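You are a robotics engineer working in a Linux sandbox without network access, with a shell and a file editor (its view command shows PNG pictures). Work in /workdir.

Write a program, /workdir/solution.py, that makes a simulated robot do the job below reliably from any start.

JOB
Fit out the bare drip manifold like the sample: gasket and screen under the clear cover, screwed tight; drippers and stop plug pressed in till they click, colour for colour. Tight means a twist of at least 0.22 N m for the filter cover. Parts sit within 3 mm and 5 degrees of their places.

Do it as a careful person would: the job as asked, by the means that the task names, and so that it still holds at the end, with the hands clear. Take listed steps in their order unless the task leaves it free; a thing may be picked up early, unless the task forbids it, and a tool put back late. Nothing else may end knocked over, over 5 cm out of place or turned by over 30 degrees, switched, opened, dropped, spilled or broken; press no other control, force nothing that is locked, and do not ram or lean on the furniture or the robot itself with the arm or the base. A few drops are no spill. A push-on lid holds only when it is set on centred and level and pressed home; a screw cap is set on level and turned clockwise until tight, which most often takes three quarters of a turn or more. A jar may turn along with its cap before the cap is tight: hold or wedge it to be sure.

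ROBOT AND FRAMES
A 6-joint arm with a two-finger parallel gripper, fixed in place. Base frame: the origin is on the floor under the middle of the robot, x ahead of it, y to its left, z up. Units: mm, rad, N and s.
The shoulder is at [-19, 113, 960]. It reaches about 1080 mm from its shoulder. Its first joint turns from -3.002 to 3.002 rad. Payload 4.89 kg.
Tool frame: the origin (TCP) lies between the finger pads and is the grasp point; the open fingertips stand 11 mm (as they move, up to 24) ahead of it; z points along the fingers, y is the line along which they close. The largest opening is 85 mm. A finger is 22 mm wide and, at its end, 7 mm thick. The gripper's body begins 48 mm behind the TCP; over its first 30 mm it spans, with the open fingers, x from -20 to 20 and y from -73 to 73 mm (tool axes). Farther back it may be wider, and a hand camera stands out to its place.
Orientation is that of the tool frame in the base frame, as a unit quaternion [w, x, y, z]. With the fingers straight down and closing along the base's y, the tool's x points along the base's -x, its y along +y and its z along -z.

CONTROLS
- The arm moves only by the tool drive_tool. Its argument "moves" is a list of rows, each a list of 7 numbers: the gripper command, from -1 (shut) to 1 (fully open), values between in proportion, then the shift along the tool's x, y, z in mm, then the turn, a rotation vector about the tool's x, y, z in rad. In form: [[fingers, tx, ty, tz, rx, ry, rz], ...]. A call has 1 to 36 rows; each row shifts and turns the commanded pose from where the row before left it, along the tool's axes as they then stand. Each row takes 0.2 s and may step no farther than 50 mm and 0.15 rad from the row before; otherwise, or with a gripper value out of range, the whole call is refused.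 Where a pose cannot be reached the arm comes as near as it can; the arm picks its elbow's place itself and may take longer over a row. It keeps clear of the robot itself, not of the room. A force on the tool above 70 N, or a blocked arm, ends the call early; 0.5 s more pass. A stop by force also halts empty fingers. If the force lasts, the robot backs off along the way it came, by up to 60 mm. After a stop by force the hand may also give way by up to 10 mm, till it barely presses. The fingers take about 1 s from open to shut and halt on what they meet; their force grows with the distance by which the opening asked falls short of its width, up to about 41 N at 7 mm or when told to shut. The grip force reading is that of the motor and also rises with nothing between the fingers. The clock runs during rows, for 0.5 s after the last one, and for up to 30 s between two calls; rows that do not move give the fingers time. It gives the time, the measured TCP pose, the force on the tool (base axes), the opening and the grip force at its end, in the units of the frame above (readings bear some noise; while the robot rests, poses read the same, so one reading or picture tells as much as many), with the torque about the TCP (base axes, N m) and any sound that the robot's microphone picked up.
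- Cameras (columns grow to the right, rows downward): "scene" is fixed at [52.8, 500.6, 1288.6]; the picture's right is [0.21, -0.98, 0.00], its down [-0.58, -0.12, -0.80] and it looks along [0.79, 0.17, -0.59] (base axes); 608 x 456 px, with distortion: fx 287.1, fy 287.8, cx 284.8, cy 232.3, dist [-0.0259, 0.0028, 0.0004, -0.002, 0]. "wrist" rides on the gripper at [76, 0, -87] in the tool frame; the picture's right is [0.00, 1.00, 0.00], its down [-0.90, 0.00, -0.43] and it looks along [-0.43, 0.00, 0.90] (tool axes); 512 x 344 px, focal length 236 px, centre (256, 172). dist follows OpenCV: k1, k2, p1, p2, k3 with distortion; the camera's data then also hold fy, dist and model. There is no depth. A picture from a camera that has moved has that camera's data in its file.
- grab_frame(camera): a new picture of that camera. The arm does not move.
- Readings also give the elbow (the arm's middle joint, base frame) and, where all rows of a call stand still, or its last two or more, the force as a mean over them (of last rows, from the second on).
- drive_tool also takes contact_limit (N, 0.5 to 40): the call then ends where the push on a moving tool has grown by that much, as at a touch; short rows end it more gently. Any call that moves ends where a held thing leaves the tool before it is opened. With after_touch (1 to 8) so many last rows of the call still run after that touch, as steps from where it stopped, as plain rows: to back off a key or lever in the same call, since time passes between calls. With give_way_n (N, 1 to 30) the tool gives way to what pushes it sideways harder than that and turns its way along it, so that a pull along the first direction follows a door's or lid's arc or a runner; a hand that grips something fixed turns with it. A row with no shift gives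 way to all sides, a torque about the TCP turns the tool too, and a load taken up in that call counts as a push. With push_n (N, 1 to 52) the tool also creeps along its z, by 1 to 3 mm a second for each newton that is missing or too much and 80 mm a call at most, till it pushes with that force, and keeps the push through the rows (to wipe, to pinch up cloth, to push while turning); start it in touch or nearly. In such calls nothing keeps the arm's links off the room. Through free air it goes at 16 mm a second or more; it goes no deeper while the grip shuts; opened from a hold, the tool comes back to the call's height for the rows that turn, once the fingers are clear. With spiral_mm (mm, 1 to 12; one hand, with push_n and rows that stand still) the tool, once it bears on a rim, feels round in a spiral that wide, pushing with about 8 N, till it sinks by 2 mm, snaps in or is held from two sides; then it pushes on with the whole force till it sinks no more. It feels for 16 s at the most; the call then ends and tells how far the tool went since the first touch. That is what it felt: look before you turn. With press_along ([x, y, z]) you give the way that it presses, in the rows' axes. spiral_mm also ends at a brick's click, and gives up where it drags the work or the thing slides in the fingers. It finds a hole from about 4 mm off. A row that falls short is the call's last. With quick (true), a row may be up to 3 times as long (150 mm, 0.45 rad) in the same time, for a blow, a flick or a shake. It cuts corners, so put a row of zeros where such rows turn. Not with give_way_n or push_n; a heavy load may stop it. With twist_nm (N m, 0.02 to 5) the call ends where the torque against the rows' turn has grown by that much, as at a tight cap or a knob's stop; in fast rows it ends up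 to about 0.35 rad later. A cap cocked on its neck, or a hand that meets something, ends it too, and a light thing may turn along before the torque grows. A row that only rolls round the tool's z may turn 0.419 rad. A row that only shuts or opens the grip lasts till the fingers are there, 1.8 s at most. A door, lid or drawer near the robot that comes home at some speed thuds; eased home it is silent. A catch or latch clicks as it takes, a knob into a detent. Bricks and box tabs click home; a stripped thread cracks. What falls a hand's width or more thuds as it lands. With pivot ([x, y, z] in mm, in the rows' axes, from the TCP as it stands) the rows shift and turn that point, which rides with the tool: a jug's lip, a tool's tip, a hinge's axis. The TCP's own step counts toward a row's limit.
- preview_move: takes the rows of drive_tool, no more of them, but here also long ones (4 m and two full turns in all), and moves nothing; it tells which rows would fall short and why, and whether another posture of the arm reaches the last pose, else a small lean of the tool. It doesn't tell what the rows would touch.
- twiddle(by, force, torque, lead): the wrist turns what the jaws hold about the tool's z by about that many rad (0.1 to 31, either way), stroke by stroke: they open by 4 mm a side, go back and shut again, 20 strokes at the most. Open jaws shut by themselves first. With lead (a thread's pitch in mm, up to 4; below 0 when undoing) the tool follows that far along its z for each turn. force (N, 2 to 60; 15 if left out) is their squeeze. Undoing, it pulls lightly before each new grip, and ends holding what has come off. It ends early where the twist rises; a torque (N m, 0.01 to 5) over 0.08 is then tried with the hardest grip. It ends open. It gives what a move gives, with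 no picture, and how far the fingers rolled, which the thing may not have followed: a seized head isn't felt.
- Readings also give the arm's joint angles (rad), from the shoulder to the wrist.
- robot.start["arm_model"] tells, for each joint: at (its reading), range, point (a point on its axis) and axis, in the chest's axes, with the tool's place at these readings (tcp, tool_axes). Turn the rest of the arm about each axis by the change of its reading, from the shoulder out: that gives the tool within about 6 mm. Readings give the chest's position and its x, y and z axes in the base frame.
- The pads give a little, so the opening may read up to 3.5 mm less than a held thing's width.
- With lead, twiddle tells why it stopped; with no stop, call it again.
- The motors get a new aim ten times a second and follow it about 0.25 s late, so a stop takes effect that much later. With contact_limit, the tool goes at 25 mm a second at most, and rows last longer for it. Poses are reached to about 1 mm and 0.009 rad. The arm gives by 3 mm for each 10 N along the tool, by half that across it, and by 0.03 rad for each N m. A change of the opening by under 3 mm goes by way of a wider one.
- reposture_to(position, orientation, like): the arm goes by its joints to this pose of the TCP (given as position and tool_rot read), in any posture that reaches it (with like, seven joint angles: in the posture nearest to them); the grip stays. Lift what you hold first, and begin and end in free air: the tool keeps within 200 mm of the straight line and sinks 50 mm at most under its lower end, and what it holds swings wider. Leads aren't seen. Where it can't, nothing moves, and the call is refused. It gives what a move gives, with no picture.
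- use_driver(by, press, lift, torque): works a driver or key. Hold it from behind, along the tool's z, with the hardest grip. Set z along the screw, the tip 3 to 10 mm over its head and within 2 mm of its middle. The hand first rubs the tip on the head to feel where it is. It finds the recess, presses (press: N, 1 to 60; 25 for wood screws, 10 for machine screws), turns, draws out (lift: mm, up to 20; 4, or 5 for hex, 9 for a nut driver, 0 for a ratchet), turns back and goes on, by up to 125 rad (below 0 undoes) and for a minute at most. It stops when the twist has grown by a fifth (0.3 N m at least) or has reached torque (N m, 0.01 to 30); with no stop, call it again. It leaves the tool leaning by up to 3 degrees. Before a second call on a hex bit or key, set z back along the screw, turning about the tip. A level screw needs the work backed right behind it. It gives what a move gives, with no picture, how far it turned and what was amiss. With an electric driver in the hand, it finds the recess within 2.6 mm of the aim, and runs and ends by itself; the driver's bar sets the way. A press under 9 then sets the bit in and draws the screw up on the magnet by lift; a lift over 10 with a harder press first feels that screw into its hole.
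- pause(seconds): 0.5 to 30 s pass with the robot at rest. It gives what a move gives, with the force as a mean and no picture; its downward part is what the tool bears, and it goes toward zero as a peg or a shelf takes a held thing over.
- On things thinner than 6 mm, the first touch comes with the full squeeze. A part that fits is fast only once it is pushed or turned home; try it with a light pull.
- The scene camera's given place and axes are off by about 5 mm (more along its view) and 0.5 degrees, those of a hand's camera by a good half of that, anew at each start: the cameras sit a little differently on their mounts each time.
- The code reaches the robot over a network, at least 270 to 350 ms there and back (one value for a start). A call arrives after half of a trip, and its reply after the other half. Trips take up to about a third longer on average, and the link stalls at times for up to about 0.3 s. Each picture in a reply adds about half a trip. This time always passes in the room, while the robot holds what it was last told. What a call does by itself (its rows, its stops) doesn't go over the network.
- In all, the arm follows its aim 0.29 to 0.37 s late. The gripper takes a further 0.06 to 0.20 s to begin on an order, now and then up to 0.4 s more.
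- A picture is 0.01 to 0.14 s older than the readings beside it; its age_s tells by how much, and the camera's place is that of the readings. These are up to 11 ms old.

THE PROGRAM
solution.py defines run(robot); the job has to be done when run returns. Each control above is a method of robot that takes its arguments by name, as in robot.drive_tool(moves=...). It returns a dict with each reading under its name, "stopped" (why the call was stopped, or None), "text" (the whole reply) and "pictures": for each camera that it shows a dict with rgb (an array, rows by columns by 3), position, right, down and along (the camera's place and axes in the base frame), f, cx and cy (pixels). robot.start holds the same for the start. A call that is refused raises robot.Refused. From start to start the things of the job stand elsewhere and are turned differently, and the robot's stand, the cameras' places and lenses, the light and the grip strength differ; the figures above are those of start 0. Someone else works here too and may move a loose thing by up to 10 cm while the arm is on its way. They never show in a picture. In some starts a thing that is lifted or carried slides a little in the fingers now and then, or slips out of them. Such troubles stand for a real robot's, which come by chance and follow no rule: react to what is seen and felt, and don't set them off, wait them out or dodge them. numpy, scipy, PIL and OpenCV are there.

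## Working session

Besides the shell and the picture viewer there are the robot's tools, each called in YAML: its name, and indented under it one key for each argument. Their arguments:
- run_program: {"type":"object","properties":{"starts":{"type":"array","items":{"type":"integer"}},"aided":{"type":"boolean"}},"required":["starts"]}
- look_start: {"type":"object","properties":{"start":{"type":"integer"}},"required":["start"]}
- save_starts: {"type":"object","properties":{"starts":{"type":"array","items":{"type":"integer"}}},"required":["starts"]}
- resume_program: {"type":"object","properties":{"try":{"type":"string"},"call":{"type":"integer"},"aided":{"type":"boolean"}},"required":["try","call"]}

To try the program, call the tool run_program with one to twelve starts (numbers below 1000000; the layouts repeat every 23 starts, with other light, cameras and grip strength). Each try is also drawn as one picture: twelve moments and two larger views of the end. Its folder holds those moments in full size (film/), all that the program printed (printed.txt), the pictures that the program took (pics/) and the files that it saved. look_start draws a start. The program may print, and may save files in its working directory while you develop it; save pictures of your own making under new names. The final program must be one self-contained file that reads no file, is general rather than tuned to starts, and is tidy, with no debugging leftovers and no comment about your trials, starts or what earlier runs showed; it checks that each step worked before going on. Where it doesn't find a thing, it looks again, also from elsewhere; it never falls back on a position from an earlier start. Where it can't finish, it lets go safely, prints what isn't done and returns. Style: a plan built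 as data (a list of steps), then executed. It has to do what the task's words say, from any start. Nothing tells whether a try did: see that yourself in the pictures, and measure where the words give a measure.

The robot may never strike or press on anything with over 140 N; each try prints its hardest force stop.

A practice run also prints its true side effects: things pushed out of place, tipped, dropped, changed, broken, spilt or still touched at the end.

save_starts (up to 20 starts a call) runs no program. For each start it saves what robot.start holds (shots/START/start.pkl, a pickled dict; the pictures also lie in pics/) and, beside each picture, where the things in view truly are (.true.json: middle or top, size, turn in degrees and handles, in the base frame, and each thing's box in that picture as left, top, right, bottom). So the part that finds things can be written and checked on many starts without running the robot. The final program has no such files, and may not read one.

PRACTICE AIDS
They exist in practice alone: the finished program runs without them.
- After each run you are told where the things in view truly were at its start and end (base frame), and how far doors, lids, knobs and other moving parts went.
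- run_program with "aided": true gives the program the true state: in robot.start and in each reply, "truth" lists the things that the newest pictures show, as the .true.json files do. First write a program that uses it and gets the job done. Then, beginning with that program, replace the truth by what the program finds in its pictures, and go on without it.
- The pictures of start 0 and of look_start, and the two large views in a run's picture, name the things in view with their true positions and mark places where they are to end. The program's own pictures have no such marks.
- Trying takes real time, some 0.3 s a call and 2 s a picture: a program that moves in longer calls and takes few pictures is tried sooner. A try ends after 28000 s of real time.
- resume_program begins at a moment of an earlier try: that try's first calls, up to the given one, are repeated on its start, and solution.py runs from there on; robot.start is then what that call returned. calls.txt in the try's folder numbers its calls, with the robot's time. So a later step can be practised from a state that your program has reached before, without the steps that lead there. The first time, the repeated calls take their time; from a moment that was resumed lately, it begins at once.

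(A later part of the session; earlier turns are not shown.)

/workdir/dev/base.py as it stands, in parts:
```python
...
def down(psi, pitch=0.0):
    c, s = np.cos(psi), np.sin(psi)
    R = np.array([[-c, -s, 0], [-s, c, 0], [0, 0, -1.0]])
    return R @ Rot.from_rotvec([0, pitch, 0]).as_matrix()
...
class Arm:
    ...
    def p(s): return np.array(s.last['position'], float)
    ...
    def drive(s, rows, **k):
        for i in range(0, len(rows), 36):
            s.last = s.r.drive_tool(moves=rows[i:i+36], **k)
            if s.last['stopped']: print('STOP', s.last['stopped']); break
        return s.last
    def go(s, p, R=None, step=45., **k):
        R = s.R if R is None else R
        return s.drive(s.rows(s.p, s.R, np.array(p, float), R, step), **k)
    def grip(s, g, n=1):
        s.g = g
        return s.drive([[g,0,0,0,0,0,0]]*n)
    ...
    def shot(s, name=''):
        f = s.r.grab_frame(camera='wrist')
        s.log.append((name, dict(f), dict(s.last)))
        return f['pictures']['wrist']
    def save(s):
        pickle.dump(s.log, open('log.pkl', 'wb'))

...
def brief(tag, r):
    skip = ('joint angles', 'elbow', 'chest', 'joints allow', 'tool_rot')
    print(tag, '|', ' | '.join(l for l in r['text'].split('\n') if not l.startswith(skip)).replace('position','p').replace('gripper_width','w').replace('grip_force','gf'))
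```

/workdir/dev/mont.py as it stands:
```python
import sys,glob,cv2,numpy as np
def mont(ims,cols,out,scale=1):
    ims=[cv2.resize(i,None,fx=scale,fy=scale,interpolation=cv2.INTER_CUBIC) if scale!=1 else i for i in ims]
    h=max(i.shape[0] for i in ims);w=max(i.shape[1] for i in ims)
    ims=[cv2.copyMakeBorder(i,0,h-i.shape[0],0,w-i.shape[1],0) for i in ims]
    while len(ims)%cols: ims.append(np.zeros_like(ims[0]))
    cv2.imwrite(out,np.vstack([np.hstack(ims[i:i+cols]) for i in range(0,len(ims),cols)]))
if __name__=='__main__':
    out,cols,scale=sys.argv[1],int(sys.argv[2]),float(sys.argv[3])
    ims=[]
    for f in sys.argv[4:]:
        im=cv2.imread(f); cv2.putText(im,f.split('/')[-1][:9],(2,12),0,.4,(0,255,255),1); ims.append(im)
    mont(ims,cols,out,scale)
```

```bash
cd /workdir; cat dev/base.py > solution.py; cat >> solution.py <<'EOF'

def run(robot):
    a = Arm(robot)
    y = np.radians(-86); u = np.array([np.cos(y), np.sin(y), 0])
    F = np.array([376.6, -496.2, 0]); Z = np.array([0, 0, 1.])
    R = down(y)
    def truth(*names):
        a.shot('t')
        print('    T', [(t['name'], t['centre'], t['yaw'], t['tilt']) for t in a.log[-1][1]['truth'] if t['name'] in names and t['centre'][0] > 340])
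    def to(p, R=R, tol=0.5):
        for i in range(8):
            a.go(p, R)
            if np.linalg.norm((a.p - p)[:2]) < tol: break
        print('   err', i, (a.p - p).round(2))
    W = lambda w: w / 42.5 - 1
    still = lambda n: [[a.g, 0, 0, 0, 0, 0, 0]] * n
    M = 'bare drip manifold'
    for D, k, mode in (([303.2, -580.3, 0], 0, 0), ([303.2, -616.3, 0], 2, 1), ([303.2, -508.3, 0], 4, 2)):
        D = np.array(D)
        a.grip(W(30)); a.go(D + 890 * Z, R); to(D + 781 * Z)
        brief('grip', a.grip(-1))
        P = F + (56 + 24 * k) * u
        a.go(a.p + 60 * Z); a.go(P + 840 * Z); to(P + 813 * Z)
        if mode == 0:
            brief('spiral', a.drive(still(3), push_n=12, spiral_mm=3))
            for i in range(20):
                brief('down', a.drive([[a.g, 0, 0, 1., 0, 0, 0]]))
                if a.last['force'][2] > 38: break
            truth('dripper')
            for i in range(14):
                brief('up', a.drive([[a.g, 0, 0, -2, 0, 0, 0]]))
                if a.last['force'][2] < -8: break
            a.drive([[a.g, 0, 0, 2, 0, 0, 0]])
        elif mode == 1:
            brief('spiral', a.drive(still(3), push_n=35, spiral_mm=3))
        else:
            brief('spiral', a.drive(still(3), push_n=12, spiral_mm=3))
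            a.grip(W(30)); a.go(a.p + 30 * Z); a.grip(-1); truth('dripper')
            to(P + 828 * Z)
            for i in range(20):
                brief('press', a.drive([[a.g, 0, 0, 1.5, 0, 0, 0]]))
                if a.last['force'][2] > 50: break
            a.go(a.p + 30 * Z)
        truth(M, 'dripper')
        a.grip(W(30)); a.go(a.p + 60 * Z); truth(M, 'dripper')
    a.save()
EOF
```

```text
(no output)
```

run_program:
  starts: [17]
  aided: true

```text
start 17: the program ran to its end; ended at 180 s after 129 calls; force stops 0; side effects: none; picture: runs/009_start17/film.png
truly, at the start (base frame, mm): bare drip manifold middle [386.0, -585.0, 764.0], turned -86.0 degrees; gasket middle [303.0, -379.0, 754.0], turned -174.0 degrees; filter screen middle [389.0, -428.0, 769.0], turned -121.0 degrees; filter cover middle [561.0, -346.0, 770.0], turned -154.0 degrees; dripper middle [303.0, -580.0, 762.0], turned 180.0 degrees; dripper middle [283.0, -763.0, 758.0], turned 42.0 degrees; stop plug middle [328.0, -823.0, 752.0], turned 16.0 degrees; dripper middle [303.0, -472.0, 762.0], turned 180.0 degrees; dripper middle [261.0, -518.0, 758.0], turned 88.0 degrees; dripper middle [303.0, -616.0, 762.0], turned 180.0 degrees; dripper middle [303.0, -508.0, 762.0], turned 180.0 degrees; dripper holder middle [303.0, -580.0, 747.0], turned -90.0 degrees; sample drip manifold middle [495.0, -580.0, 789.0], turned -90.0 degrees; gasket rest middle [303.0, -379.0, 746.0], turned -84.0 degrees; mouldy soil block middle [570.0, -440.0, 761.0], turned -160.0 degrees
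truly, at the end (base frame, mm): bare drip manifold middle [384.0, -586.0, 764.0], turned -87.0 degrees; gasket middle [303.0, -379.0, 754.0], turned -174.0 degrees; filter screen middle [389.0, -428.0, 769.0], turned -121.0 degrees; filter cover middle [561.0, -346.0, 770.0], turned -154.0 degrees; dripper middle [380.0, -552.0, 783.0], turned 172.0 degrees; dripper middle [283.0, -763.0, 758.0], turned 42.0 degrees; dripper middle [382.0, -599.0, 782.0], turned 179.0 degrees; dripper middle [385.0, -648.0, 782.0], turned 179.0 degrees; dripper holder middle [303.0, -580.0, 747.0], turned -90.0 degrees; sample drip manifold middle [495.0, -580.0, 789.0], turned -90.0 degrees; mouldy soil block middle [570.0, -440.0, 761.0], turned -160.0 degrees; gasket rest middle [303.0, -379.0, 746.0], turned -84.0 degrees; vermiculite cup middle [700.0, -530.0, 783.0], turned 180.0 degrees; seed dish middle [720.0, -690.0, 753.0], turned 180.0 degrees; plastic plant pot middle [710.0, -390.0, 785.0], turned 180.0 degrees
[0.02, 0.05, 0.01] | w: 0.3 | gf: 23.4
press | t: 155.0 | p: [388.1, -647.8, 823.4] | force: [0.6, 1.1, 4.2] | moment: [0.02, 0.05, -0.01] | w: 0.3 | gf: 23.3
press | t: 156.2 | p: [388.2, -648.1, 823.2] | force: [-0.2, 0.2, 7.9] | moment: [0.03, 0.04, 0.0] | w: 0.3 | gf: 22.8
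press | t: 157.4 | p: [388.4, -648.4, 823.2] | force: [-0.8, 1.1, 10.4] | moment: [0.03, 0.04, 0.0] | w: 0.3 | gf: 23.3
press | t: 158.6 | p: [388.2, -648.9, 823.2] | force: [0.8, 0.5, 12.5] | moment: [0.03, -0.01, -0.02] | w: 0.3 | gf: 23.4
press | t: 159.8 | p: [387.8, -648.9, 823.1] | force: [0.3, 0.6, 14.9] | moment: [0.02, 0.04, 0.0] | w: 0.3 | gf: 23.2
press | t: 161.0 | p: [388.1, -649.1, 823.0] | force: [-0.2, 2.2, 17.4] | moment: [0.06, 0.04, -0.06] | w: 0.3 | gf: 23.1
press | t: 162.2 | p: [387.9, -649.6, 822.7] | force: [0.3, 1.0, 21.1] | moment: [0.05, 0.08, -0.02] | w: 0.3 | gf: 23.5
press | t: 163.4 | p: [388.2, -649.3, 822.7] | force: [-0.9, 1.0, 21.6] | moment: [0.0, 0.08, -0.01] | w: 0.3 | gf: 23.2
press | t: 164.7 | p: [388.0, -649.8, 822.6] | force: [0.4, 3.2, 25.4] | moment: [0.08, 0.05, -0.02] | w: 0.3 | gf: 23.4
press | t: 165.9 | p: [387.9, -649.9, 822.5] | force: [0.1, 3.5, 30.0] | moment: [0.08, 0.08, 0.01] | w: 0.3 | gf: 23.6
press | t: 167.1 | p: [387.8, -649.9, 822.5] | force: [0.9, 2.8, 31.4] | moment: [0.08, 0.04, -0.02] | w: 0.3 | gf: 23.7
press | t: 168.3 | p: [387.8, -650.0, 822.4] | force: [0.6, 3.7, 35.3] | moment: [0.11, 0.06, 0.01] | w: 0.3 | gf: 23.8
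press | t: 169.5 | p: [387.6, -650.2, 822.4] | force: [1.0, 4.3, 37.8] | moment: [0.09, 0.06, 0.01] | w: 0.3 | gf: 23.8
press | t: 170.7 | p: [388.0, -649.9, 822.3] | force: [-1.5, 4.6, 40.9] | moment: [0.05, 0.16, -0.03] | w: 0.3 | gf: 23.2
press | t: 171.9 | p: [388.0, -649.8, 822.3] | force: [-0.4, 4.4, 44.5] | moment: [0.07, 0.12, 0.0] | w: 0.3 | gf: 23.7
press | t: 173.1 | p: [388.1, -650.4, 822.3] | force: [1.0, 4.0, 47.1] | moment: [0.13, 0.11, -0.01] | w: 0.3 | gf: 23.4
press | t: 174.4 | p: [387.7, -650.3, 822.2] | force: [0.9, 5.8, 51.2] | moment: [0.14, 0.1, -0.03] | w: 0.3 | gf: 23.2
    T [('bare drip manifold', [384.0, -586.0, 764.0], -87.0, 0), ('dripper', [380.0, -552.0, 783.0], 172.0, 0), ('dripper', [382.0, -599.0, 782.0], 179.0, 0), ('dripper', [385.0, -648.0, 782.0], 179.0, 0)]
    T [('bare drip manifold', [384.0, -586.0, 764.0], -87.0, 0), ('dripper', [380.0, -552.0, 783.0], 172.0, 0), ('dripper', [382.0, -599.0, 782.0], 179.0, 0), ('dripper', [385.0, -648.0, 782.0], 179.0, 0)]
```

```bash
cd /workdir; cat runs/009*/printed.txt | sed 's/| moment: [^|]*//; s/| w: .*gf: [0-9.]*//' | cut -c1-300
```

```text
   err 6 [0.2 0.4 1.2]
grip | t: 16.0 | p: [303.4, -579.8, 781.5] | force: [-0.3, -0.4, 0.6] | mean force: [-0.09, 0.0, 0.09] 
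   err 7 [ 0.09  0.66 -0.1 ]
STOP stopped in row 3: it sank and bears again, or is held from two sides; the commanded pose is now the measured one
spiral | t: 31.4 | p: [380.4, -551.4, 801.3] | force: [-0.2, 0.1, 1.6] | mean force: [-0.76, 1.54, 4.97]  | the tool went since the first touch: [-0.3, 0.5, -0.8] | heard: snap | stopped in row 3: it sank and bears again, or is held from two sides; the commanded pose is now the measured one
down | t: 32.6 | p: [380.4, -551.4, 801.3] | force: [0.4, 0.2, 3.2] 
down | t: 33.9 | p: [380.4, -551.4, 801.3] | force: [-1.4, 1.4, 7.9] 
down | t: 35.1 | p: [380.4, -551.4, 801.3] | force: [-0.1, 0.9, 7.7] 
down | t: 36.3 | p: [380.4, -551.4, 801.3] | force: [-1.5, 2.2, 9.2] 
down | t: 37.6 | p: [380.3, -551.4, 801.3] | force: [2.9, 1.4, 9.6] 
down | t: 38.9 | p: [380.3, -551.4, 801.3] | force: [1.7, 2.5, 11.7] 
down | t: 40.1 | p: [380.3, -551.4, 801.2] | force: [1.7, 3.9, 16.1] 
down | t: 41.3 | p: [380.3, -551.4, 801.2] | force: [1.0, 4.1, 18.1] 
down | t: 42.4 | p: [380.3, -551.4, 801.2] | force: [1.8, 5.2, 18.6] 
down | t: 43.7 | p: [380.3, -551.4, 801.2] | force: [1.0, 3.3, 19.8] 
down | t: 44.9 | p: [380.3, -551.5, 801.2] | force: [-2.9, 5.3, 23.0] 
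down | t: 46.1 | p: [380.4, -551.4, 800.4] | force: [-2.7, 6.2, 25.9] 
down | t: 47.3 | p: [380.4, -551.6, 799.7] | force: [-1.8, 6.5, 26.0] 
down | t: 48.5 | p: [380.4, -551.8, 799.2] | force: [-2.0, 7.1, 26.9] 
down | t: 49.7 | p: [380.1, -551.9, 798.1] | force: [-2.6, 4.6, 26.8] 
down | t: 50.9 | p: [380.1, -551.9, 798.0] | force: [-3.1, 5.3, 28.7] 
down | t: 52.1 | p: [380.0, -551.9, 798.0] | force: [0.6, 7.1, 31.3] 
down | t: 53.3 | p: [380.0, -551.9, 798.0] | force: [0.3, 6.4, 33.1] 
down | t: 54.5 | p: [380.0, -551.9, 798.0] | force: [-3.0, 6.4, 35.9] 
down | t: 55.7 | p: [380.0, -551.8, 798.0] | force: [-3.1, 4.5, 37.0]  | heard: pop
    T [('dripper', [380.0, -551.0, 782.0], 178.0, 0)]
up | t: 57.3 | p: [380.1, -551.9, 798.0] | force: [-2.6, 5.7, 31.4] 
up | t: 58.5 | p: [380.1, -551.9, 798.0] | force: [-2.4, 5.0, 26.5] 
up | t: 59.7 | p: [380.1, -551.9, 798.0] | force: [-2.0, 3.7, 24.8] 
up | t: 60.9 | p: [380.1, -551.9, 798.0] | force: [-4.3, 2.1, 19.4] 
up | t: 62.1 | p: [380.1, -552.0, 798.0] | force: [-1.6, 3.1, 16.4] 
up | t: 63.4 | p: [380.1, -551.9, 798.0] | force: [-0.7, 0.4, 11.4] 
up | t: 64.7 | p: [380.1, -552.0, 798.0] | force: [-0.8, 2.7, 9.1] 
up | t: 65.8 | p: [380.1, -551.6, 798.1] | force: [0.4, -2.0, 1.6] 
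up | t: 67.0 | p: [380.4, -551.4, 799.1] | force: [-0.6, 0.8, 1.1] 
up | t: 68.2 | p: [380.4, -551.4, 800.9] | force: [-0.6, 0.4, 0.0] 
up | t: 69.5 | p: [380.4, -551.7, 802.0] | force: [0.7, 0.0, 1.2] 
up | t: 70.7 | p: [380.3, -551.6, 804.2] | force: [0.3, -0.3, -0.1] 
up | t: 71.8 | p: [380.4, -551.5, 806.0] | force: [0.2, -0.3, -0.8] 
up | t: 73.1 | p: [381.4, -551.2, 808.2] | force: [0.6, 0.6, -0.5] 
    T [('bare drip manifold', [386.0, -585.0, 764.0], -86.0, 0), ('dripper', [381.0, -551.0, 791.0], 178.0, 0)]
    T [('bare drip manifold', [386.0, -585.0, 764.0], -86.0, 0), ('dripper', [380.0, -552.0, 783.0], 173.0, 0)]
   err 2 [-0.1  0.4 -0.3]
grip | t: 86.9 | p: [303.1, -616.0, 780.9] | force: [-0.6, 0.3, 1.2] | mean force: [-0.43, -0.07, 0.24] 
   err 7 [-0.25  0.45  0.7 ]
STOP stopped in row 3: it sank and bears again, or is held from two sides; the commanded pose is now the measured one
spiral | t: 109.1 | p: [381.9, -598.8, 800.1] | force: [-0.7, 0.7, 2.0] | mean force: [0.6, 0.64, 8.08]  | the tool went since the first touch: [-1.9, 0.8, -0.3] | stopped in row 3: it sank and bears again, or is held from two sides; the commanded pose is now the measured one
    T [('bare drip manifold', [385.0, -585.0, 764.0], -86.0, 0), ('dripper', [380.0, -552.0, 783.0], 173.0, 0), ('dripper', [383.0, -599.0, 782.0], 179.0, 1)]
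    T [('bare drip manifold', [385.0, -585.0, 764.0], -86.0, 0), ('dripper', [380.0, -552.0, 783.0], 173.0, 0), ('dripper', [383.0, -599.0, 782.0], 179.0, 0)]
   err 4 [ 0.3 -0.2 -0.1]
grip | t: 124.3 | p: [303.6, -508.5, 780.9] | force: [0.9, 0.1, 0.6] | mean force: [-0.03, 0.07, -0.05] 
   err 4 [ 0.3  -0.37  0.1 ]
STOP stopped in row 3: it sank and bears again, or is held from two sides; the commanded pose is now the measured one
spiral | t: 142.6 | p: [383.8, -648.0, 800.5] | force: [-0.6, -0.1, 2.9] | mean force: [-0.8, 0.84, 7.16]  | the tool went since the first touch: [-3.4, 0.3, 0.2] | stopped in row 3: it sank and bears again, or is held from two sides; the commanded pose is now the measured one
    T [('dripper', [380.0, -552.0, 783.0], 172.0, 0), ('dripper', [382.0, -599.0, 782.0], 179.0, 0), ('dripper', [385.0, -647.0, 782.0], 180.0, 0)]
   err 1 [-0.    0.33  0.  ]
press | t: 151.3 | p: [387.3, -647.5, 825.9] | force: [0.8, -1.1, -0.2] 
press | t: 152.5 | p: [387.3, -647.5, 823.9] | force: [0.1, -0.2, 0.2] 
press | t: 153.7 | p: [388.2, -647.6, 823.6] | force: [-0.2, 0.5, 1.0] 
press | t: 155.0 | p: [388.1, -647.8, 823.4] | force: [0.6, 1.1, 4.2] 
press | t: 156.2 | p: [388.2, -648.1, 823.2] | force: [-0.2, 0.2, 7.9] 
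press | t: 157.4 | p: [388.4, -648.4, 823.2] | force: [-0.8, 1.1, 10.4] 
press | t: 158.6 | p: [388.2, -648.9, 823.2] | force: [0.8, 0.5, 12.5] 
press | t: 159.8 | p: [387.8, -648.9, 823.1] | force: [0.3, 0.6, 14.9] 
press | t: 161.0 | p: [388.1, -649.1, 823.0] | force: [-0.2, 2.2, 17.4] 
press | t: 162.2 | p: [387.9, -649.6, 822.7] | force: [0.3, 1.0, 21.1] 
press | t: 163.4 | p: [388.2, -649.3, 822.7] | force: [-0.9, 1.0, 21.6] 
press | t: 164.7 | p: [388.0, -649.8, 822.6] | force: [0.4, 3.2, 25.4] 
press | t: 165.9 | p: [387.9, -649.9, 822.5] | force: [0.1, 3.5, 30.0] 
press | t: 167.1 | p: [387.8, -649.9, 822.5] | force: [0.9, 2.8, 31.4] 
press | t: 168.3 | p: [387.8, -650.0, 822.4] | force: [0.6, 3.7, 35.3] 
press | t: 169.5 | p: [387.6, -650.2, 822.4] | force: [1.0, 4.3, 37.8] 
press | t: 170.7 | p: [388.0, -649.9, 822.3] | force: [-1.5, 4.6, 40.9] 
press | t: 171.9 | p: [388.0, -649.8, 822.3] | force: [-0.4, 4.4, 44.5] 
press | t: 173.1 | p: [388.1, -650.4, 822.3] | force: [1.0, 4.0, 47.1] 
press | t: 174.4 | p: [387.7, -650.3, 822.2] | force: [0.9, 5.8, 51.2] 
    T [('bare drip manifold', [384.0, -586.0, 764.0], -87.0, 0), ('dripper', [380.0, -552.0, 783.0], 172.0, 0), ('dripper', [382.0, -599.0, 782.0], 179.0, 0), ('dripper', [385.0, -648.0, 782.0], 179.0, 0)]
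    T [('bare drip manifold', [384.0, -586.0, 764.0], -87.0, 0), ('dripper', [380.0, -552.0, 783.0], 172.0, 0), ('dripper', [382.0, -599.0, 782.0], 179.0, 0), ('dripper', [385.0, -648.0, 782.0], 179.0, 0)]
```

```bash
cd /workdir; cat dev/base.py > solution.py; cat >> solution.py <<'EOF'

def run(robot):
    a = Arm(robot)
    y = np.radians(-86); u = np.array([np.cos(y), np.sin(y), 0])
    F = np.array([376.6, -496.2, 0]); Z = np.array([0, 0, 1.])
    R = down(y)
    def truth(*names):
        a.shot('t')
        print('    T', [(t['name'][:4], t['centre'], t['yaw'], t['tilt']) for t in a.log[-1][1]['truth'] if t['name'] in names and t['centre'][0] > 340])
    def to(p, R=R, tol=0.5):
        for i in range(8):
            a.go(p, R)
            if np.linalg.norm((a.p - p)[:2]) < tol: break
        print('   err', i, (a.p - p).round(2))
    def b(tag, r): print(tag, r['position'], r['force'], r.get('mean force'), r.get('heard', ''), (r['stopped'] or '')[:30])
    W = lambda w: w / 42.5 - 1
    still = lambda n: [[a.g, 0, 0, 0, 0, 0, 0]] * n
    M = 'bare drip manifold'
    for D, k, mode in (([303.2, -580.3, 4], 0, 0), ([303.2, -616.3, 4], 1, 1), ([303.2, -508.3, 4], 2, 2), ([303.2, -472.3, 4], 3, 3), ([283, -763, 0], 4, 0), ([328, -823, 0], 5, 1), ([261, -518, 0], 6, 3)):
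        D = np.array(D)
        a.grip(W(26)); a.go(D + 890 * Z, R); to(D + 777 * Z)
        b('grip', a.grip(-1)); seat = a.p[2] - D[2] + 24
        P = F + (56 + 24 * k) * u
        a.go(a.p + 70 * Z); truth('dripper', 'stop plug'); a.go(P + 840 * Z); to(P + (seat + 12) * Z)
        b('in', a.drive([[a.g, 0, 0, 2, 0, 0, 0]] * 4, contact_limit=3))
        if a.last['stopped']: b('spiral', a.drive(still(3), push_n=8, spiral_mm=3))
        print('seat', seat, 'mode', mode)
        if mode == 0:
            for i in range(20):
                b('down', a.drive([[a.g, 0, 0, .7, 0, 0, 0]] + still(3)))
                if a.last['force'][2] > 14: break
        elif mode == 1:
            b('push', a.drive(still(6), push_n=15))
        elif mode == 2:
            b('limit', a.drive([[a.g, 0, 0, 1, 0, 0, 0]] * 14, contact_limit=14))
        else:
            b('limit', a.drive([[a.g, 0, 0, 1, 0, 0, 0]] * 14, contact_limit=4))
        for i in range(8):
            b('up', a.drive([[a.g, 0, 0, -1.5, 0, 0, 0]] + still(3)))
            if a.last['mean force'][2] < -3.5 or a.p[2] > seat + 2.5: break
        a.drive([[a.g, 0, 0, 2, 0, 0, 0]])
        b('open', a.grip(W(26))); a.go(a.p + 60 * Z); truth(M, 'dripper', 'stop plug')
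    a.save()
EOF
```

```text
(no output)
```

run_program:
  starts: [17]
  aided: true

```text
start 17: the program ran to its end; ended at 290 s after 183 calls; force stops 0; side effects: none; picture: runs/010_start17/film.png
truly, at the start (base frame, mm): bare drip manifold middle [386.0, -585.0, 764.0], turned -86.0 degrees; gasket middle [303.0, -379.0, 754.0], turned -174.0 degrees; filter screen middle [389.0, -428.0, 769.0], turned -121.0 degrees; filter cover middle [561.0, -346.0, 770.0], turned -154.0 degrees; dripper middle [303.0, -580.0, 762.0], turned 180.0 degrees; dripper middle [283.0, -763.0, 758.0], turned 42.0 degrees; stop plug middle [328.0, -823.0, 752.0], turned 16.0 degrees; dripper middle [303.0, -472.0, 762.0], turned 180.0 degrees; dripper middle [261.0, -518.0, 758.0], turned 88.0 degrees; dripper middle [303.0, -616.0, 762.0], turned 180.0 degrees; dripper middle [303.0, -508.0, 762.0], turned 180.0 degrees; dripper holder middle [303.0, -580.0, 747.0], turned -90.0 degrees; sample drip manifold middle [495.0, -580.0, 789.0], turned -90.0 degrees; gasket rest middle [303.0, -379.0, 746.0], turned -84.0 degrees; mouldy soil block middle [570.0, -440.0, 761.0], turned -160.0 degrees
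truly, at the end (base frame, mm): bare drip manifold middle [385.0, -585.0, 764.0], turned -86.0 degrees; gasket middle [303.0, -379.0, 754.0], turned -174.0 degrees; filter screen middle [389.0, -428.0, 769.0], turned -121.0 degrees; filter cover middle [561.0, -346.0, 770.0], turned -154.0 degrees; dripper middle [386.0, -647.0, 782.0], turned 43.0 degrees; stop plug middle [387.0, -671.0, 776.0], turned 15.0 degrees; dripper middle [384.0, -623.0, 782.0], turned 180.0 degrees; dripper middle [389.0, -695.0, 782.0], turned 88.0 degrees; dripper middle [383.0, -599.0, 782.0], turned 177.0 degrees; dripper holder middle [303.0, -580.0, 747.0], turned -90.0 degrees; sample drip manifold middle [495.0, -580.0, 789.0], turned -90.0 degrees; mouldy soil block middle [570.0, -440.0, 761.0], turned -160.0 degrees; gasket rest middle [303.0, -379.0, 746.0], turned -84.0 degrees; seed dish middle [720.0, -690.0, 753.0], turned 180.0 degrees; vermiculite cup middle [700.0, -530.0, 783.0], turned 180.0 degrees; plastic plant pot middle [710.0, -390.0, 785.0], turned 180.0 degrees
err 3 [-0.1  0.4 -0.2]
grip [328.0, -822.6, 777.0] [0.6, 0.3, 0.6] [0.02, 0.06, -0.04]  
    T []
   err 4 [ 0.02 -0.23  0.2 ]
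STOP stopped in row 4: the force on the tool changed by as much as was asked; the commanded pose now lies on the row's line, as far along as the tool got
in [389.0, -671.2, 808.5] [1.0, 2.2, -0.4] None  stopped in row 4: the force on
STOP stopped in row 3: it sank and bears again, or is held from two sides; the commanded pose is now the measured one
spiral [386.0, -670.0, 800.9] [0.0, 1.0, 2.4] [-0.31, 2.54, 6.8]  stopped in row 3: it sank and 
seat 801.0 mode 1
push [386.9, -670.7, 800.6] [-1.2, 1.9, 13.8] [-0.92, 2.39, 12.26]  
up [387.0, -670.9, 800.6] [0.6, 0.3, 11.8] [-0.36, 0.38, 11.03]  
up [387.1, -670.8, 800.7] [0.4, -0.9, 8.2] [-0.25, -0.2, 7.94]  
up [386.5, -670.5, 800.8] [0.6, -0.2, 6.2] [1.18, -0.89, 5.97]  
up [386.4, -670.1, 800.7] [-0.6, -0.5, 4.5] [0.3, -0.87, 3.97]  
up [386.4, -670.0, 800.9] [0.4, 0.1, 0.7] [-0.34, 0.14, 0.88]  
up [386.5, -670.0, 801.9] [0.5, -0.1, -0.9] [0.18, 0.17, -0.07]  
up [386.6, -670.1, 803.8] [-0.2, 0.3, 0.1] [-0.06, 0.36, -0.21]  
open [386.4, -670.0, 802.3] [-0.1, -0.6, -0.5] [-0.1, 0.24, -0.02]  
    T [('bare', [385.0, -585.0, 764.0], -86.0, 0), ('drip', [386.0, -647.0, 782.0], 43.0, 0), ('stop', [387.0, -671.0, 776.0], 15.0, 0), ('drip', [384.0, -623.0, 782.0], 180.0, 0), ('drip', [381.0, -576.0, 782.0], 176.0, 0), ('drip', [383.0, -599.0, 782.0], 177.0, 0)]
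   err 0 [ 0.  -0.4 -3.5]
grip [260.9, -518.4, 773.2] [0.2, -0.5, -0.7] [-0.09, 0.06, 0.17]  
    T [('drip', [380.0, -552.0, 782.0], 178.0, 0), ('drip', [381.0, -576.0, 782.0], 176.0, 0), ('drip', [383.0, -599.0, 782.0], 177.0, 0)]
   err 0 [-0.15  0.41  1.8 ]
in [390.1, -695.6, 803.0] [-2.1, -0.8, 0.2] None  
seat 797.2 mode 3
STOP stopped in row 9: the force on the tool changed by as much as was asked; the commanded pose now lies on the row's line, as far along as the tool got
limit [390.0, -694.7, 798.0] [-0.4, -1.9, -0.3] None  stopped in row 9: the force on
up [390.0, -694.8, 798.8] [-2.7, 0.2, -0.3] [-2.55, -0.66, -0.32]  
up [390.0, -695.1, 800.4] [-2.3, -1.5, -0.3] [-2.98, -0.63, -0.78]  
open [389.9, -694.9, 798.4] [0.5, 0.6, -0.1] [-0.52, 0.23, 0.25]  
    T [('bare', [385.0, -585.0, 764.0], -86.0, 0), ('drip', [386.0, -647.0, 782.0], 43.0, 0), ('stop', [387.0, -671.0, 776.0], 15.0, 0), ('drip', [384.0, -623.0, 782.0], 180.0, 0), ('drip', [389.0, -695.0, 782.0], 88.0, 0), ('drip', [383.0, -599.0, 782.0], 177.0, 0)]
```

```bash
cd /workdir; cat runs/010*/printed.txt | grep -v "^STOP" | sed "s/('drip', //g; s/\.0,/,/g; s/\.0\]/]/g" | cut -c1-260
```

```text
   err 7 [ 0.8 -0.2  0.2]
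grip [303.9, -580.6, 781.2] [-0.6, 0.7, 1.1] [-0.17, 0.04, 0.3]  
    T []
   err 3 [ 0.19 -0.04  0.7 ]
in [380.8, -552.4, 806.2] [0.4, 0.6, -0.2] None  
seat 801.2 mode 0
down [380.7, -552.7, 805.2] [0.7, 0.6, 0.1] [-0.05, 0.01, -0.07]  
down [380.9, -552.6, 804.1] [-0.2, -0.4, 0.5] [-0.3, 0.19, -0.26]  
down [380.8, -552.6, 803.1] [-1.8, 0, 0.1] [-0.39, 0.22, 0.02]  
down [380.7, -552.5, 802.3] [-0.5, 0.5, 1] [-0.03, 0.1, 0.3]  
down [380.7, -552.5, 802.3] [-0.3, 0.7, 0.1] [0.21, 0, 0.34]  
down [380.7, -552.5, 802.3] [-0.9, 0.2, -0.1] [-0.05, -0.09, 0.48]  
down [379.7, -552.5, 801.9] [0.8, 0.3, 2.5] [0.47, 0.27, 2.18]  
down [379.7, -552.5, 801.9] [0.5, 0.3, 3.1] [0.82, 0.12, 2.31]  
down [380, -552.5, 801.2] [-0.3, 2.1, 5.6] [0.56, 1.75, 5.21] snap 
down [380, -552.5, 801.2] [0.3, 1.4, 5.7] [0.62, 1.77, 5.83]  
down [380.1, -552.5, 801.2] [-0.2, 0.5, 4.9] [0.11, 1.15, 5.23]  
down [380.1, -552.5, 801.2] [-0.6, 1.3, 7.5] [-0.38, 1.53, 7.46]  
down [380.1, -552.5, 801.1] [-3, 2.2, 9.5] [-2.81, 2.04, 9.44]  
down [380.2, -552.5, 801.1] [-2.7, 3.1, 12] [-2.96, 2.82, 11.97]  
down [380.2, -552.5, 801] [-3.3, 3.3, 14.4] [-3.35, 3.14, 14.38]  
up [380.1, -552.5, 800.9] [-0.7, 4.9, 9.1] [-0.93, 4.72, 10.53]  
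up [380.2, -552.5, 800.9] [-3.4, 4.4, 8.3] [-3.26, 4.52, 8.28]  
up [380.1, -552.5, 800.9] [-0.3, 0, 3.3] [0.09, 0.31, 3.18]  
up [380.1, -552.5, 800.9] [-0.1, -1, -2.3] [0.3, -0.59, -1.89]  
up [380.1, -552.5, 801] [-0.6, 0, -5.3] [-0.32, -0.23, -6.03]  
open [380.1, -552.4, 800.9] [-0.7, 0.6, 0.2] [0, 0.14, -0.14]  
    T [('bare', [385, -585, 764], -86, 0), [380, -551, 782], 178, 0)]
   err 2 [-0.3  0.  -1.1]
grip [302.9, -616.3, 780.1] [1.2, -0.1, -0.1] [-0.15, -0.27, 0.09]  
    T [[380, -551, 782], 178, 0)]
   err 0 [ 0.12  0.41 -0.3 ]
in [381.2, -576.5, 802.6] [0.1, 0.5, 0.1] None  
seat 800.1 mode 1
push [381.7, -576.9, 799.5] [-0.5, 4.6, 15.9] [-0.71, 3.77, 13.19]  
up [381.9, -576.9, 799.6] [-1.2, 4.5, 11] [-0.48, 3.51, 10.84]  
up [382.1, -576.8, 799.6] [-0.7, 3.1, 9.3] [-0.51, 2.65, 9.02]  
up [382.2, -576.8, 799.7] [-0.5, 2.3, 6.5] [-0.58, 2.15, 6.8]  
up [382.7, -576.6, 799.7] [-1.1, 0.5, 2] [-1.62, 1.09, 2.65]  
up [382.6, -576.5, 799.8] [-1.2, 0.7, -0.3] [-0.89, 0.38, 0.48]  
up [381.6, -576.4, 800.8] [0.4, 0.9, 0] [0.26, 0.55, -0.1]  
up [381.7, -577, 803.9] [-0.2, 2.4, -0.6] [-0.13, 2.28, -0.32]  
open [380.6, -577.6, 801] [-0.5, 0.6, 1] [0.21, 1.01, -0.02]  
    T [('bare', [385, -585, 764], -86, 0), [380, -551, 782], 178, 0), [381, -576, 782], 176, 0)]
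   err 3 [ 0.2 -0.1  1. ]
grip [303.5, -508.4, 782] [0.6, 0.8, 0.2] [-0.27, -0.06, -0.03]  
    T [[380, -551, 782], 178, 0), [381, -576, 782], 176, 0)]
   err 0 [ 0.25  0.05 -0.3 ]
in [384.1, -600.8, 807.4] [0, 0.8, 0.5] None  
seat 802.0 mode 2
limit [383.7, -600.5, 801.7] [0.4, 0.8, 1.8] None  stopped in row 14: the force o
up [383.7, -600.8, 802.8] [-1, 2.8, -0.8] [-0.16, 2.2, -0.51]  
up [383.8, -600.5, 804.1] [0.3, 1.3, -0.1] [0.02, 1.06, -0.41]  
up [383.9, -600.6, 805.8] [-0.5, 1, -0.2] [-0.2, 1.99, -0.44]  
open [383.6, -600.5, 803.9] [0.5, 0, -0.3] [0.05, 0.02, -0.1]  
    T [('bare', [385, -585, 764], -86, 0), [380, -551, 782], 178, 0), [381, -576, 782], 176, 0), [384, -599, 782], 177, 0)]
   err 1 [0.  0.1 0.5]
grip [303.2, -472.1, 781.6] [0.1, -0.1, -0.4] [-0.4, 0.11, -0.25]  
    T [[380, -551, 782], 178, 0)]
   err 0 [0.07 0.29 0.1 ]
in [384.8, -624.3, 805.2] [-0.3, 3.3, 0.3] None  stopped in row 4: the force on
spiral [384.9, -623.4, 801.5] [0.7, -1.1, 0.7] [-0.14, 4.89, 4.33] snap stopped in row 3: it sank and 
seat 801.6 mode 3
limit [384.9, -623.4, 801.5] [0.1, -0.1, 0.6] None  stopped in row 4: the force on
up [384.8, -623.4, 801.5] [3.7, -2, -4.1] [2.99, -1.43, -3.96]  
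open [384, -623.3, 801.6] [-0.2, -0.8, -0.9] [0.7, -0.07, -0.14]  
    T [('bare', [385, -585, 764], -86, 0), [380, -551, 782], 178, 0), [385, -623, 782], -180, 0), [381, -576, 782], 176, 0), [384, -599, 782], 177, 0)]
   err 2 [ 0.4 -0.1  0.5]
grip [283.4, -763.1, 777.4] [0.2, 0.2, 0.2] [0.02, -0.02, -0.02]  
    T []
   err 1 [ 0.4   0.03 -1.3 ]
in [387.3, -647, 802.6] [-0.5, 0.3, 0.1] None  
seat 801.4 mode 0
down [387.3, -647.2, 801.7] [-0.1, 0.1, -0.3] [-0.49, -0.16, 0.36]  
down [387.8, -647.2, 801.7] [-2.8, 0, -0.4] [-2.17, -0.21, 0.06]  
down [387.5, -647.2, 801.2] [-1.1, -0.4, 1.9] [-1.2, -0.24, 1.68]  
down [387.5, -647.3, 801.2] [-0.6, 0, 1.8] [-0.81, -0.07, 2.83]  
down [387.4, -647.4, 801.2] [-1.2, -0.3, 4] [-0.83, 0.23, 4.64]  
down [387, -647.6, 800.9] [0.1, 1.6, 5.7] [1.15, 0.31, 6.63]  
down [387.1, -647.9, 800.9] [-0.9, 0.2, 8.5] [-0.42, 1.14, 8.38]  
down [387.8, -647.9, 800.6] [-2.4, 0.6, 8.7] [-2.31, -0.16, 9.51]  
down [387.8, -647.9, 800.6] [-2.6, 1.1, 8.8] [-2.6, -0.17, 9.68]  
down [387.7, -648, 800.6] [-2, 0.1, 11.6] [-1.45, 0, 11.5]  
down [387.4, -647.6, 801] [1.1, -1.1, 13.6] [0.75, -1.57, 13.36]  
down [387.7, -647.9, 800.9] [-1.4, 0.2, 16.1] [-1.26, 0.9, 15.59]  
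up [387.8, -648.1, 801] [-1.3, 0, 11.5] [-0.86, -0.04, 12.09]  
up [387.3, -647.5, 801] [0.6, -1.5, 9.9] [1.17, -2.18, 9.72]  
up [386.9, -647.2, 801.1] [1.1, -0.8, 5.8] [1.24, -0.98, 6.5]  
up [387.3, -647.1, 801.3] [-0.6, -1.9, 3.3] [-1.29, -2.28, 2.61]  
up [387.4, -647.3, 801.4] [-0.9, -0.5, 0.1] [-0.12, -0.87, 0.7]  
up [387.5, -647.1, 803] [0.1, -0.8, -0.2] [-0.05, -0.55, -0.56]  
up [387.3, -647.3, 804.3] [0.2, -0.5, 0.6] [0.09, -0.47, -0.13]  
open [387.3, -647.4, 802.2] [0.4, 0.3, 0.3] [-0.25, -0.05, -0.03]  
    T [('bare', [385, -585, 764], -86, 0), [380, -551, 782], 178, 0), [387, -647, 782], 43, 0), [385, -623, 782], -180, 0), [381, -576, 782], 176, 0), [384, -599, 782], 177, 0)]
   err 3 [-0.1  0.4 -0.2]
grip [328, -822.6, 777] [0.6, 0.3, 0.6] [0.02, 0.06, -0.04]  
    T []
   err 4 [ 0.02 -0.23  0.2 ]
in [389, -671.2, 808.5] [1, 2.2, -0.4] None  stopped in row 4: the force on
spiral [386, -670, 800.9] [0, 1, 2.4] [-0.31, 2.54, 6.8]  stopped in row 3: it sank and 
seat 801.0 mode 1
push [386.9, -670.7, 800.6] [-1.2, 1.9, 13.8] [-0.92, 2.39, 12.26]  
up [387, -670.9, 800.6] [0.6, 0.3, 11.8] [-0.36, 0.38, 11.03]  
up [387.1, -670.8, 800.7] [0.4, -0.9, 8.2] [-0.25, -0.2, 7.94]  
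up [386.5, -670.5, 800.8] [0.6, -0.2, 6.2] [1.18, -0.89, 5.97]  
up [386.4, -670.1, 800.7] [-0.6, -0.5, 4.5] [0.3, -0.87, 3.97]  
up [386.4, -670, 800.9] [0.4, 0.1, 0.7] [-0.34, 0.14, 0.88]  
up [386.5, -670, 801.9] [0.5, -0.1, -0.9] [0.18, 0.17, -0.07]  
up [386.6, -670.1, 803.8] [-0.2, 0.3, 0.1] [-0.06, 0.36, -0.21]  
open [386.4, -670, 802.3] [-0.1, -0.6, -0.5] [-0.1, 0.24, -0.02]  
    T [('bare', [385, -585, 764], -86, 0), [386, -647, 782], 43, 0), ('stop', [387, -671, 776], 15, 0), [384, -623, 782], 180, 0), [381, -576, 782], 176, 0), [383, -599, 782], 177, 0)]
   err 0 [ 0.  -0.4 -3.5]
grip [260.9, -518.4, 773.2] [0.2, -0.5, -0.7] [-0.09, 0.06, 0.17]  
    T [[380, -552, 782], 178, 0), [381, -576, 782], 176, 0), [383, -599, 782], 177, 0)]
   err 0 [-0.15  0.41  1.8 ]
in [390.1, -695.6, 803] [-2.1, -0.8, 0.2] None  
seat 797.2 mode 3
limit [390, -694.7, 798] [-0.4, -1.9, -0.3] None  stopped in row 9: the force on
up [390, -694.8, 798.8] [-2.7, 0.2, -0.3] [-2.55, -0.66, -0.32]  
up [390, -695.1, 800.4] [-2.3, -1.5, -0.3] [-2.98, -0.63, -0.78]  
open [389.9, -694.9, 798.4] [0.5, 0.6, -0.1] [-0.52, 0.23, 0.25]  
    T [('bare', [385, -585, 764], -86, 0), [386, -647, 782], 43, 0), ('stop', [387, -671, 776], 15, 0), [384, -623, 782], 180, 0), [389, -695, 782], 88, 0), [383, -599, 782], 177, 0)]
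```

View /workdir/runs/007_start17/film.png

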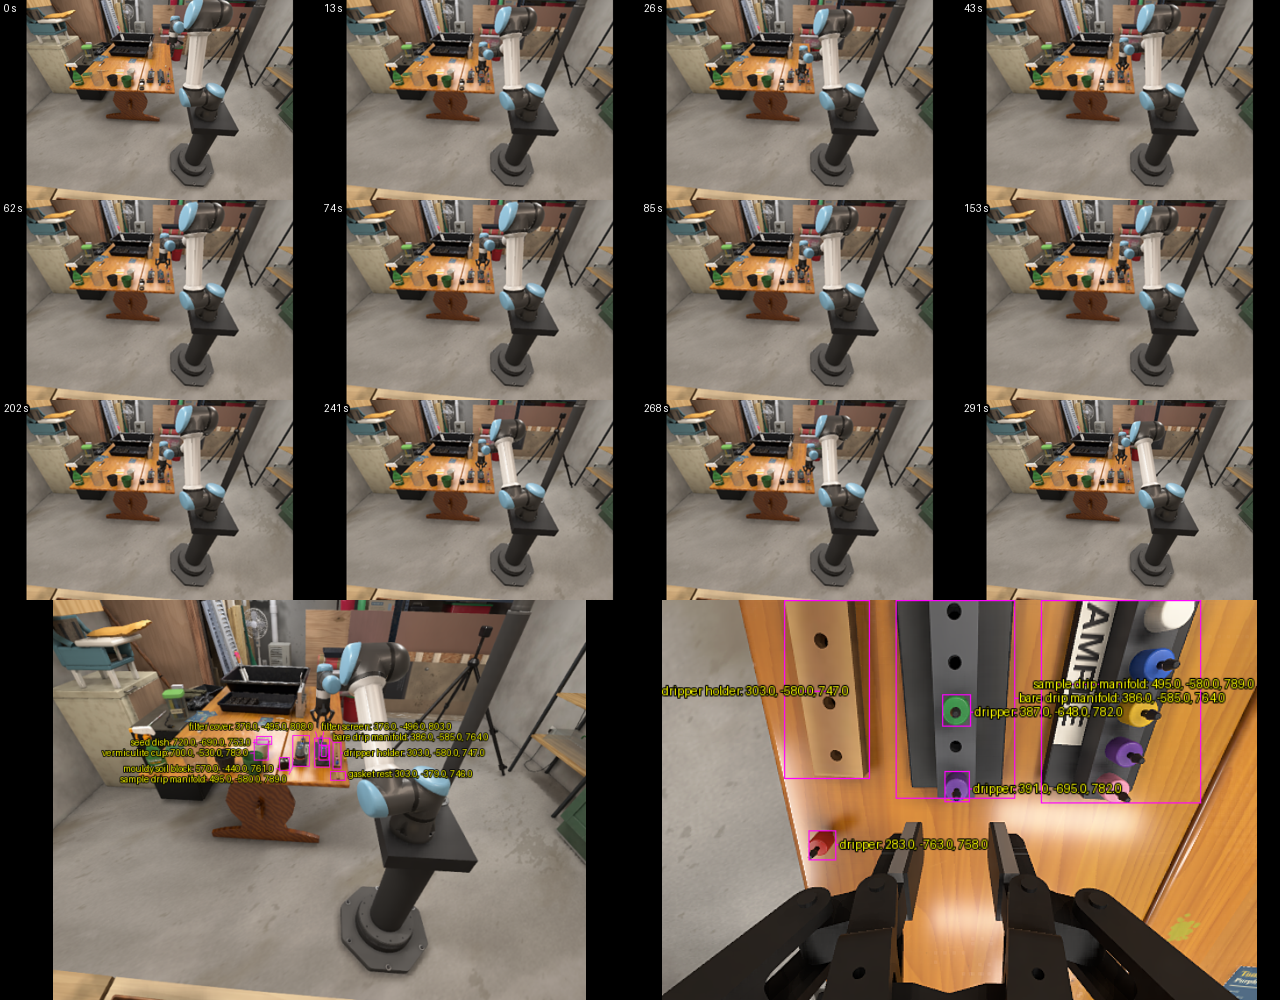

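```bash
cd /workdir; python3 -c "
import pickle,json,numpy as np
for i in range(23):
    s=pickle.load(open(f'shots/{i}/start.pkl','rb'))
    a=json.load(open(f'shots/{i}/pics/000_scene.true.json'))['things']
    m=[t for t in a if t['name'].startswith('bare')][0]
    c=s['pictures']['scene']['position']; w=s['pictures']['wrist']; p=s['position']
    az=lambda p:int(np.degrees(np.arctan2(p[1],p[0]-60)))
    print(i,'cam',c.astype(int),az(c),int(np.hypot(c[0]-60,c[1])),'man',az(m['centre']),'tcp',az(p),int(np.hypot(p[0]-60,p[1])),int(p[2]),w['f'],sorted(set(w)-{'rgb','position','right','down','along','f','cx','cy'}),w['rgb'].mean((0,1)).astype(int))
"; grep -v "drip\|filter\|gasket\|plug\|^---" all.txt | awk '{print $1,$2,$3}' | sed 's/\[.*//' | sort | uniq -c
```

```text
0 cam [  52  500 1288] 90 500 man 61 tcp 52 453 1042 236.4 ['age_s'] [102  88  76]
1 cam [  52  650 1447] 90 650 man 73 tcp 34 531 1082 236.4 ['age_s'] [124 119 114]
2 cam [ 399  649 1448] 62 733 man 84 tcp 74 553 1085 236.4 ['age_s'] [114 102  93]
3 cam [ 218 -497 1288] -72 522 man 71 tcp 85 618 1016 236.4 ['age_s'] [130 109  94]
4 cam [ 401  500 1448] 55 605 man 46 tcp 31 540 1042 236.4 ['age_s'] [164 149 134]
5 cam [ 220  650 1447] 76 669 man 79 tcp 54 596 1026 236.4 ['age_s'] [142 136 131]
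6 cam [  51  649 1448] 90 649 man 54 tcp 15 502 998 236.4 ['age_s'] [124 118 112]
7 cam [ 220  648 1448] 76 667 man 48 tcp 0 426 1009 236.4 ['age_s'] [122 115 111]
8 cam [ 219  649 1448] 76 668 man 70 tcp 88 525 1069 236.4 ['age_s'] [160 141 116]
9 cam [  51 -496 1450] -91 496 man 38 tcp 74 439 1042 236.4 ['age_s'] [114 107 100]
10 cam [ 397  500 1289] 56 603 man 77 tcp 114 498 1052 236.4 ['age_s'] [122 107  93]
11 cam [ 397  499 1448] 55 602 man 83 tcp 121 507 1069 236.4 ['age_s'] [105 100  92]
12 cam [  52  648 1289] 90 648 man 54 tcp 57 429 1035 236.4 ['age_s'] [145 130 119]
13 cam [ 398  501 1288] 55 604 man 72 tcp 90 562 1068 236.4 ['age_s'] [150 111  75]
14 cam [ 400  499 1448] 55 604 man 67 tcp 22 563 1052 236.4 ['age_s'] [137 136 141]
15 cam [ 220 -497 1448] -72 522 man 75 tcp 71 508 1086 236.4 ['age_s'] [140 119 104]
16 cam [ 400 -497 1449] -55 602 man -5 tcp 18 503 999 236.4 ['age_s'] [133 112  94]
17 cam [ 400  647 1448] 62 731 man -60 tcp -67 603 1009 236.4 ['age_s'] [149 122  94]
18 cam [ 221  500 1448] 72 525 man 72 tcp 34 453 1001 236.4 ['age_s'] [144 130 121]
19 cam [ 400 -646 1290] -62 730 man 70 tcp 82 589 1048 236.4 ['age_s'] [152 125 101]
20 cam [ 398  501 1288] 56 604 man 70 tcp 102 605 1054 236.4 ['age_s'] [144 125 107]
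21 cam [ 401 -496 1290] -55 602 man 72 tcp 93 529 1067 236.4 ['age_s'] [134 116  96]
22 cam [ 399  497 1449] 55 602 man -23 tcp -67 516 1027 236.4 ['age_s'] [141 129 122]
      8 mouldy soil block
      7 plastic plant pot
      1 seed dish 
      4 vermiculite cup 
```

```bash
cd /workdir; cat dev/base.py > solution.py; cat >> solution.py <<'EOF'

def run(robot):
    a = Arm(robot)
    c = robot.start['pictures']['scene']['position']
    psi = np.arctan2(c[1] - a.p[1], c[0] - a.p[0])
    a.go(a.p + [0, 0, -100], down(psi))
    brief('go', a.go(a.p + [0, 0, 0], down(psi, -1.3))); a.shot('cam')
    brief('go', a.go(a.p + [0, 0, 0], down(psi - .8, -1.5))); a.shot('cam')
    robot.grab_frame(camera='scene')
EOF
```

```text
(no output)
```

run_program:
  starts: [10]
  aided: true

```text
start 10: the program ran to its end; ended at 9 s after 6 calls; force stops 0; side effects: none; picture: runs/011_start10/film.png
truly, at the start (base frame, mm): bare drip manifold middle [239.0, 793.0, 764.0], turned 45.0 degrees; gasket middle [147.0, 591.0, 754.0], turned -40.0 degrees; filter screen middle [39.0, 760.0, 769.0], turned 62.0 degrees; filter cover middle [80.0, 646.0, 770.0], turned 114.0 degrees; dripper middle [117.0, 699.0, 758.0], turned -164.0 degrees; dripper middle [340.0, 929.0, 758.0], turned -1.0 degrees; stop plug middle [345.0, 779.0, 756.0], turned -38.0 degrees; dripper middle [233.0, 638.0, 762.0], turned -38.0 degrees; dripper middle [278.0, 694.0, 762.0], turned -38.0 degrees; dripper middle [75.0, 738.0, 758.0], turned 67.0 degrees; gasket rest middle [147.0, 591.0, 746.0], turned 50.0 degrees
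truly, at the end (base frame, mm): bare drip manifold middle [239.0, 793.0, 764.0], turned 45.0 degrees; gasket middle [147.0, 591.0, 754.0], turned -40.0 degrees; filter screen middle [39.0, 760.0, 769.0], turned 62.0 degrees; filter cover middle [80.0, 646.0, 770.0], turned 114.0 degrees; dripper middle [117.0, 699.0, 758.0], turned -164.0 degrees; dripper middle [340.0, 929.0, 758.0], turned -1.0 degrees; stop plug middle [345.0, 779.0, 756.0], turned -38.0 degrees; dripper middle [233.0, 638.0, 762.0], turned -38.0 degrees; dripper middle [278.0, 694.0, 762.0], turned -38.0 degrees; dripper middle [75.0, 738.0, 758.0], turned 67.0 degrees; gasket rest middle [147.0, 591.0, 746.0], turned 50.0 degrees; mouldy soil block middle [14.0, 820.0, 761.0], turned -25.0 degrees
go | t: 4.6 | p: [-142.4, 455.9, 953.0] | force: [-0.5, -0.4, -0.2] | moment: [-0.01, 0.01, -0.01] | w: 85.2 | gf: 0.0
go | t: 7.4 | p: [-142.2, 455.4, 953.1] | force: [-0.8, 0.3, -0.2] | moment: [-0.01, 0.01, 0.03] | w: 85.2 | gf: 0.1 | out of reach, approached as far as the arm can: row 6 (row 6: joint 6 at its end (1 is at the shoulder); short by 0.0 mm and 0.087 rad)
```

```bash
cd /workdir; python3 dev/mont.py v/a.png 3 1 $(ls runs/011*/pics/*.png | tail -3)
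```

```text
(no output)
```

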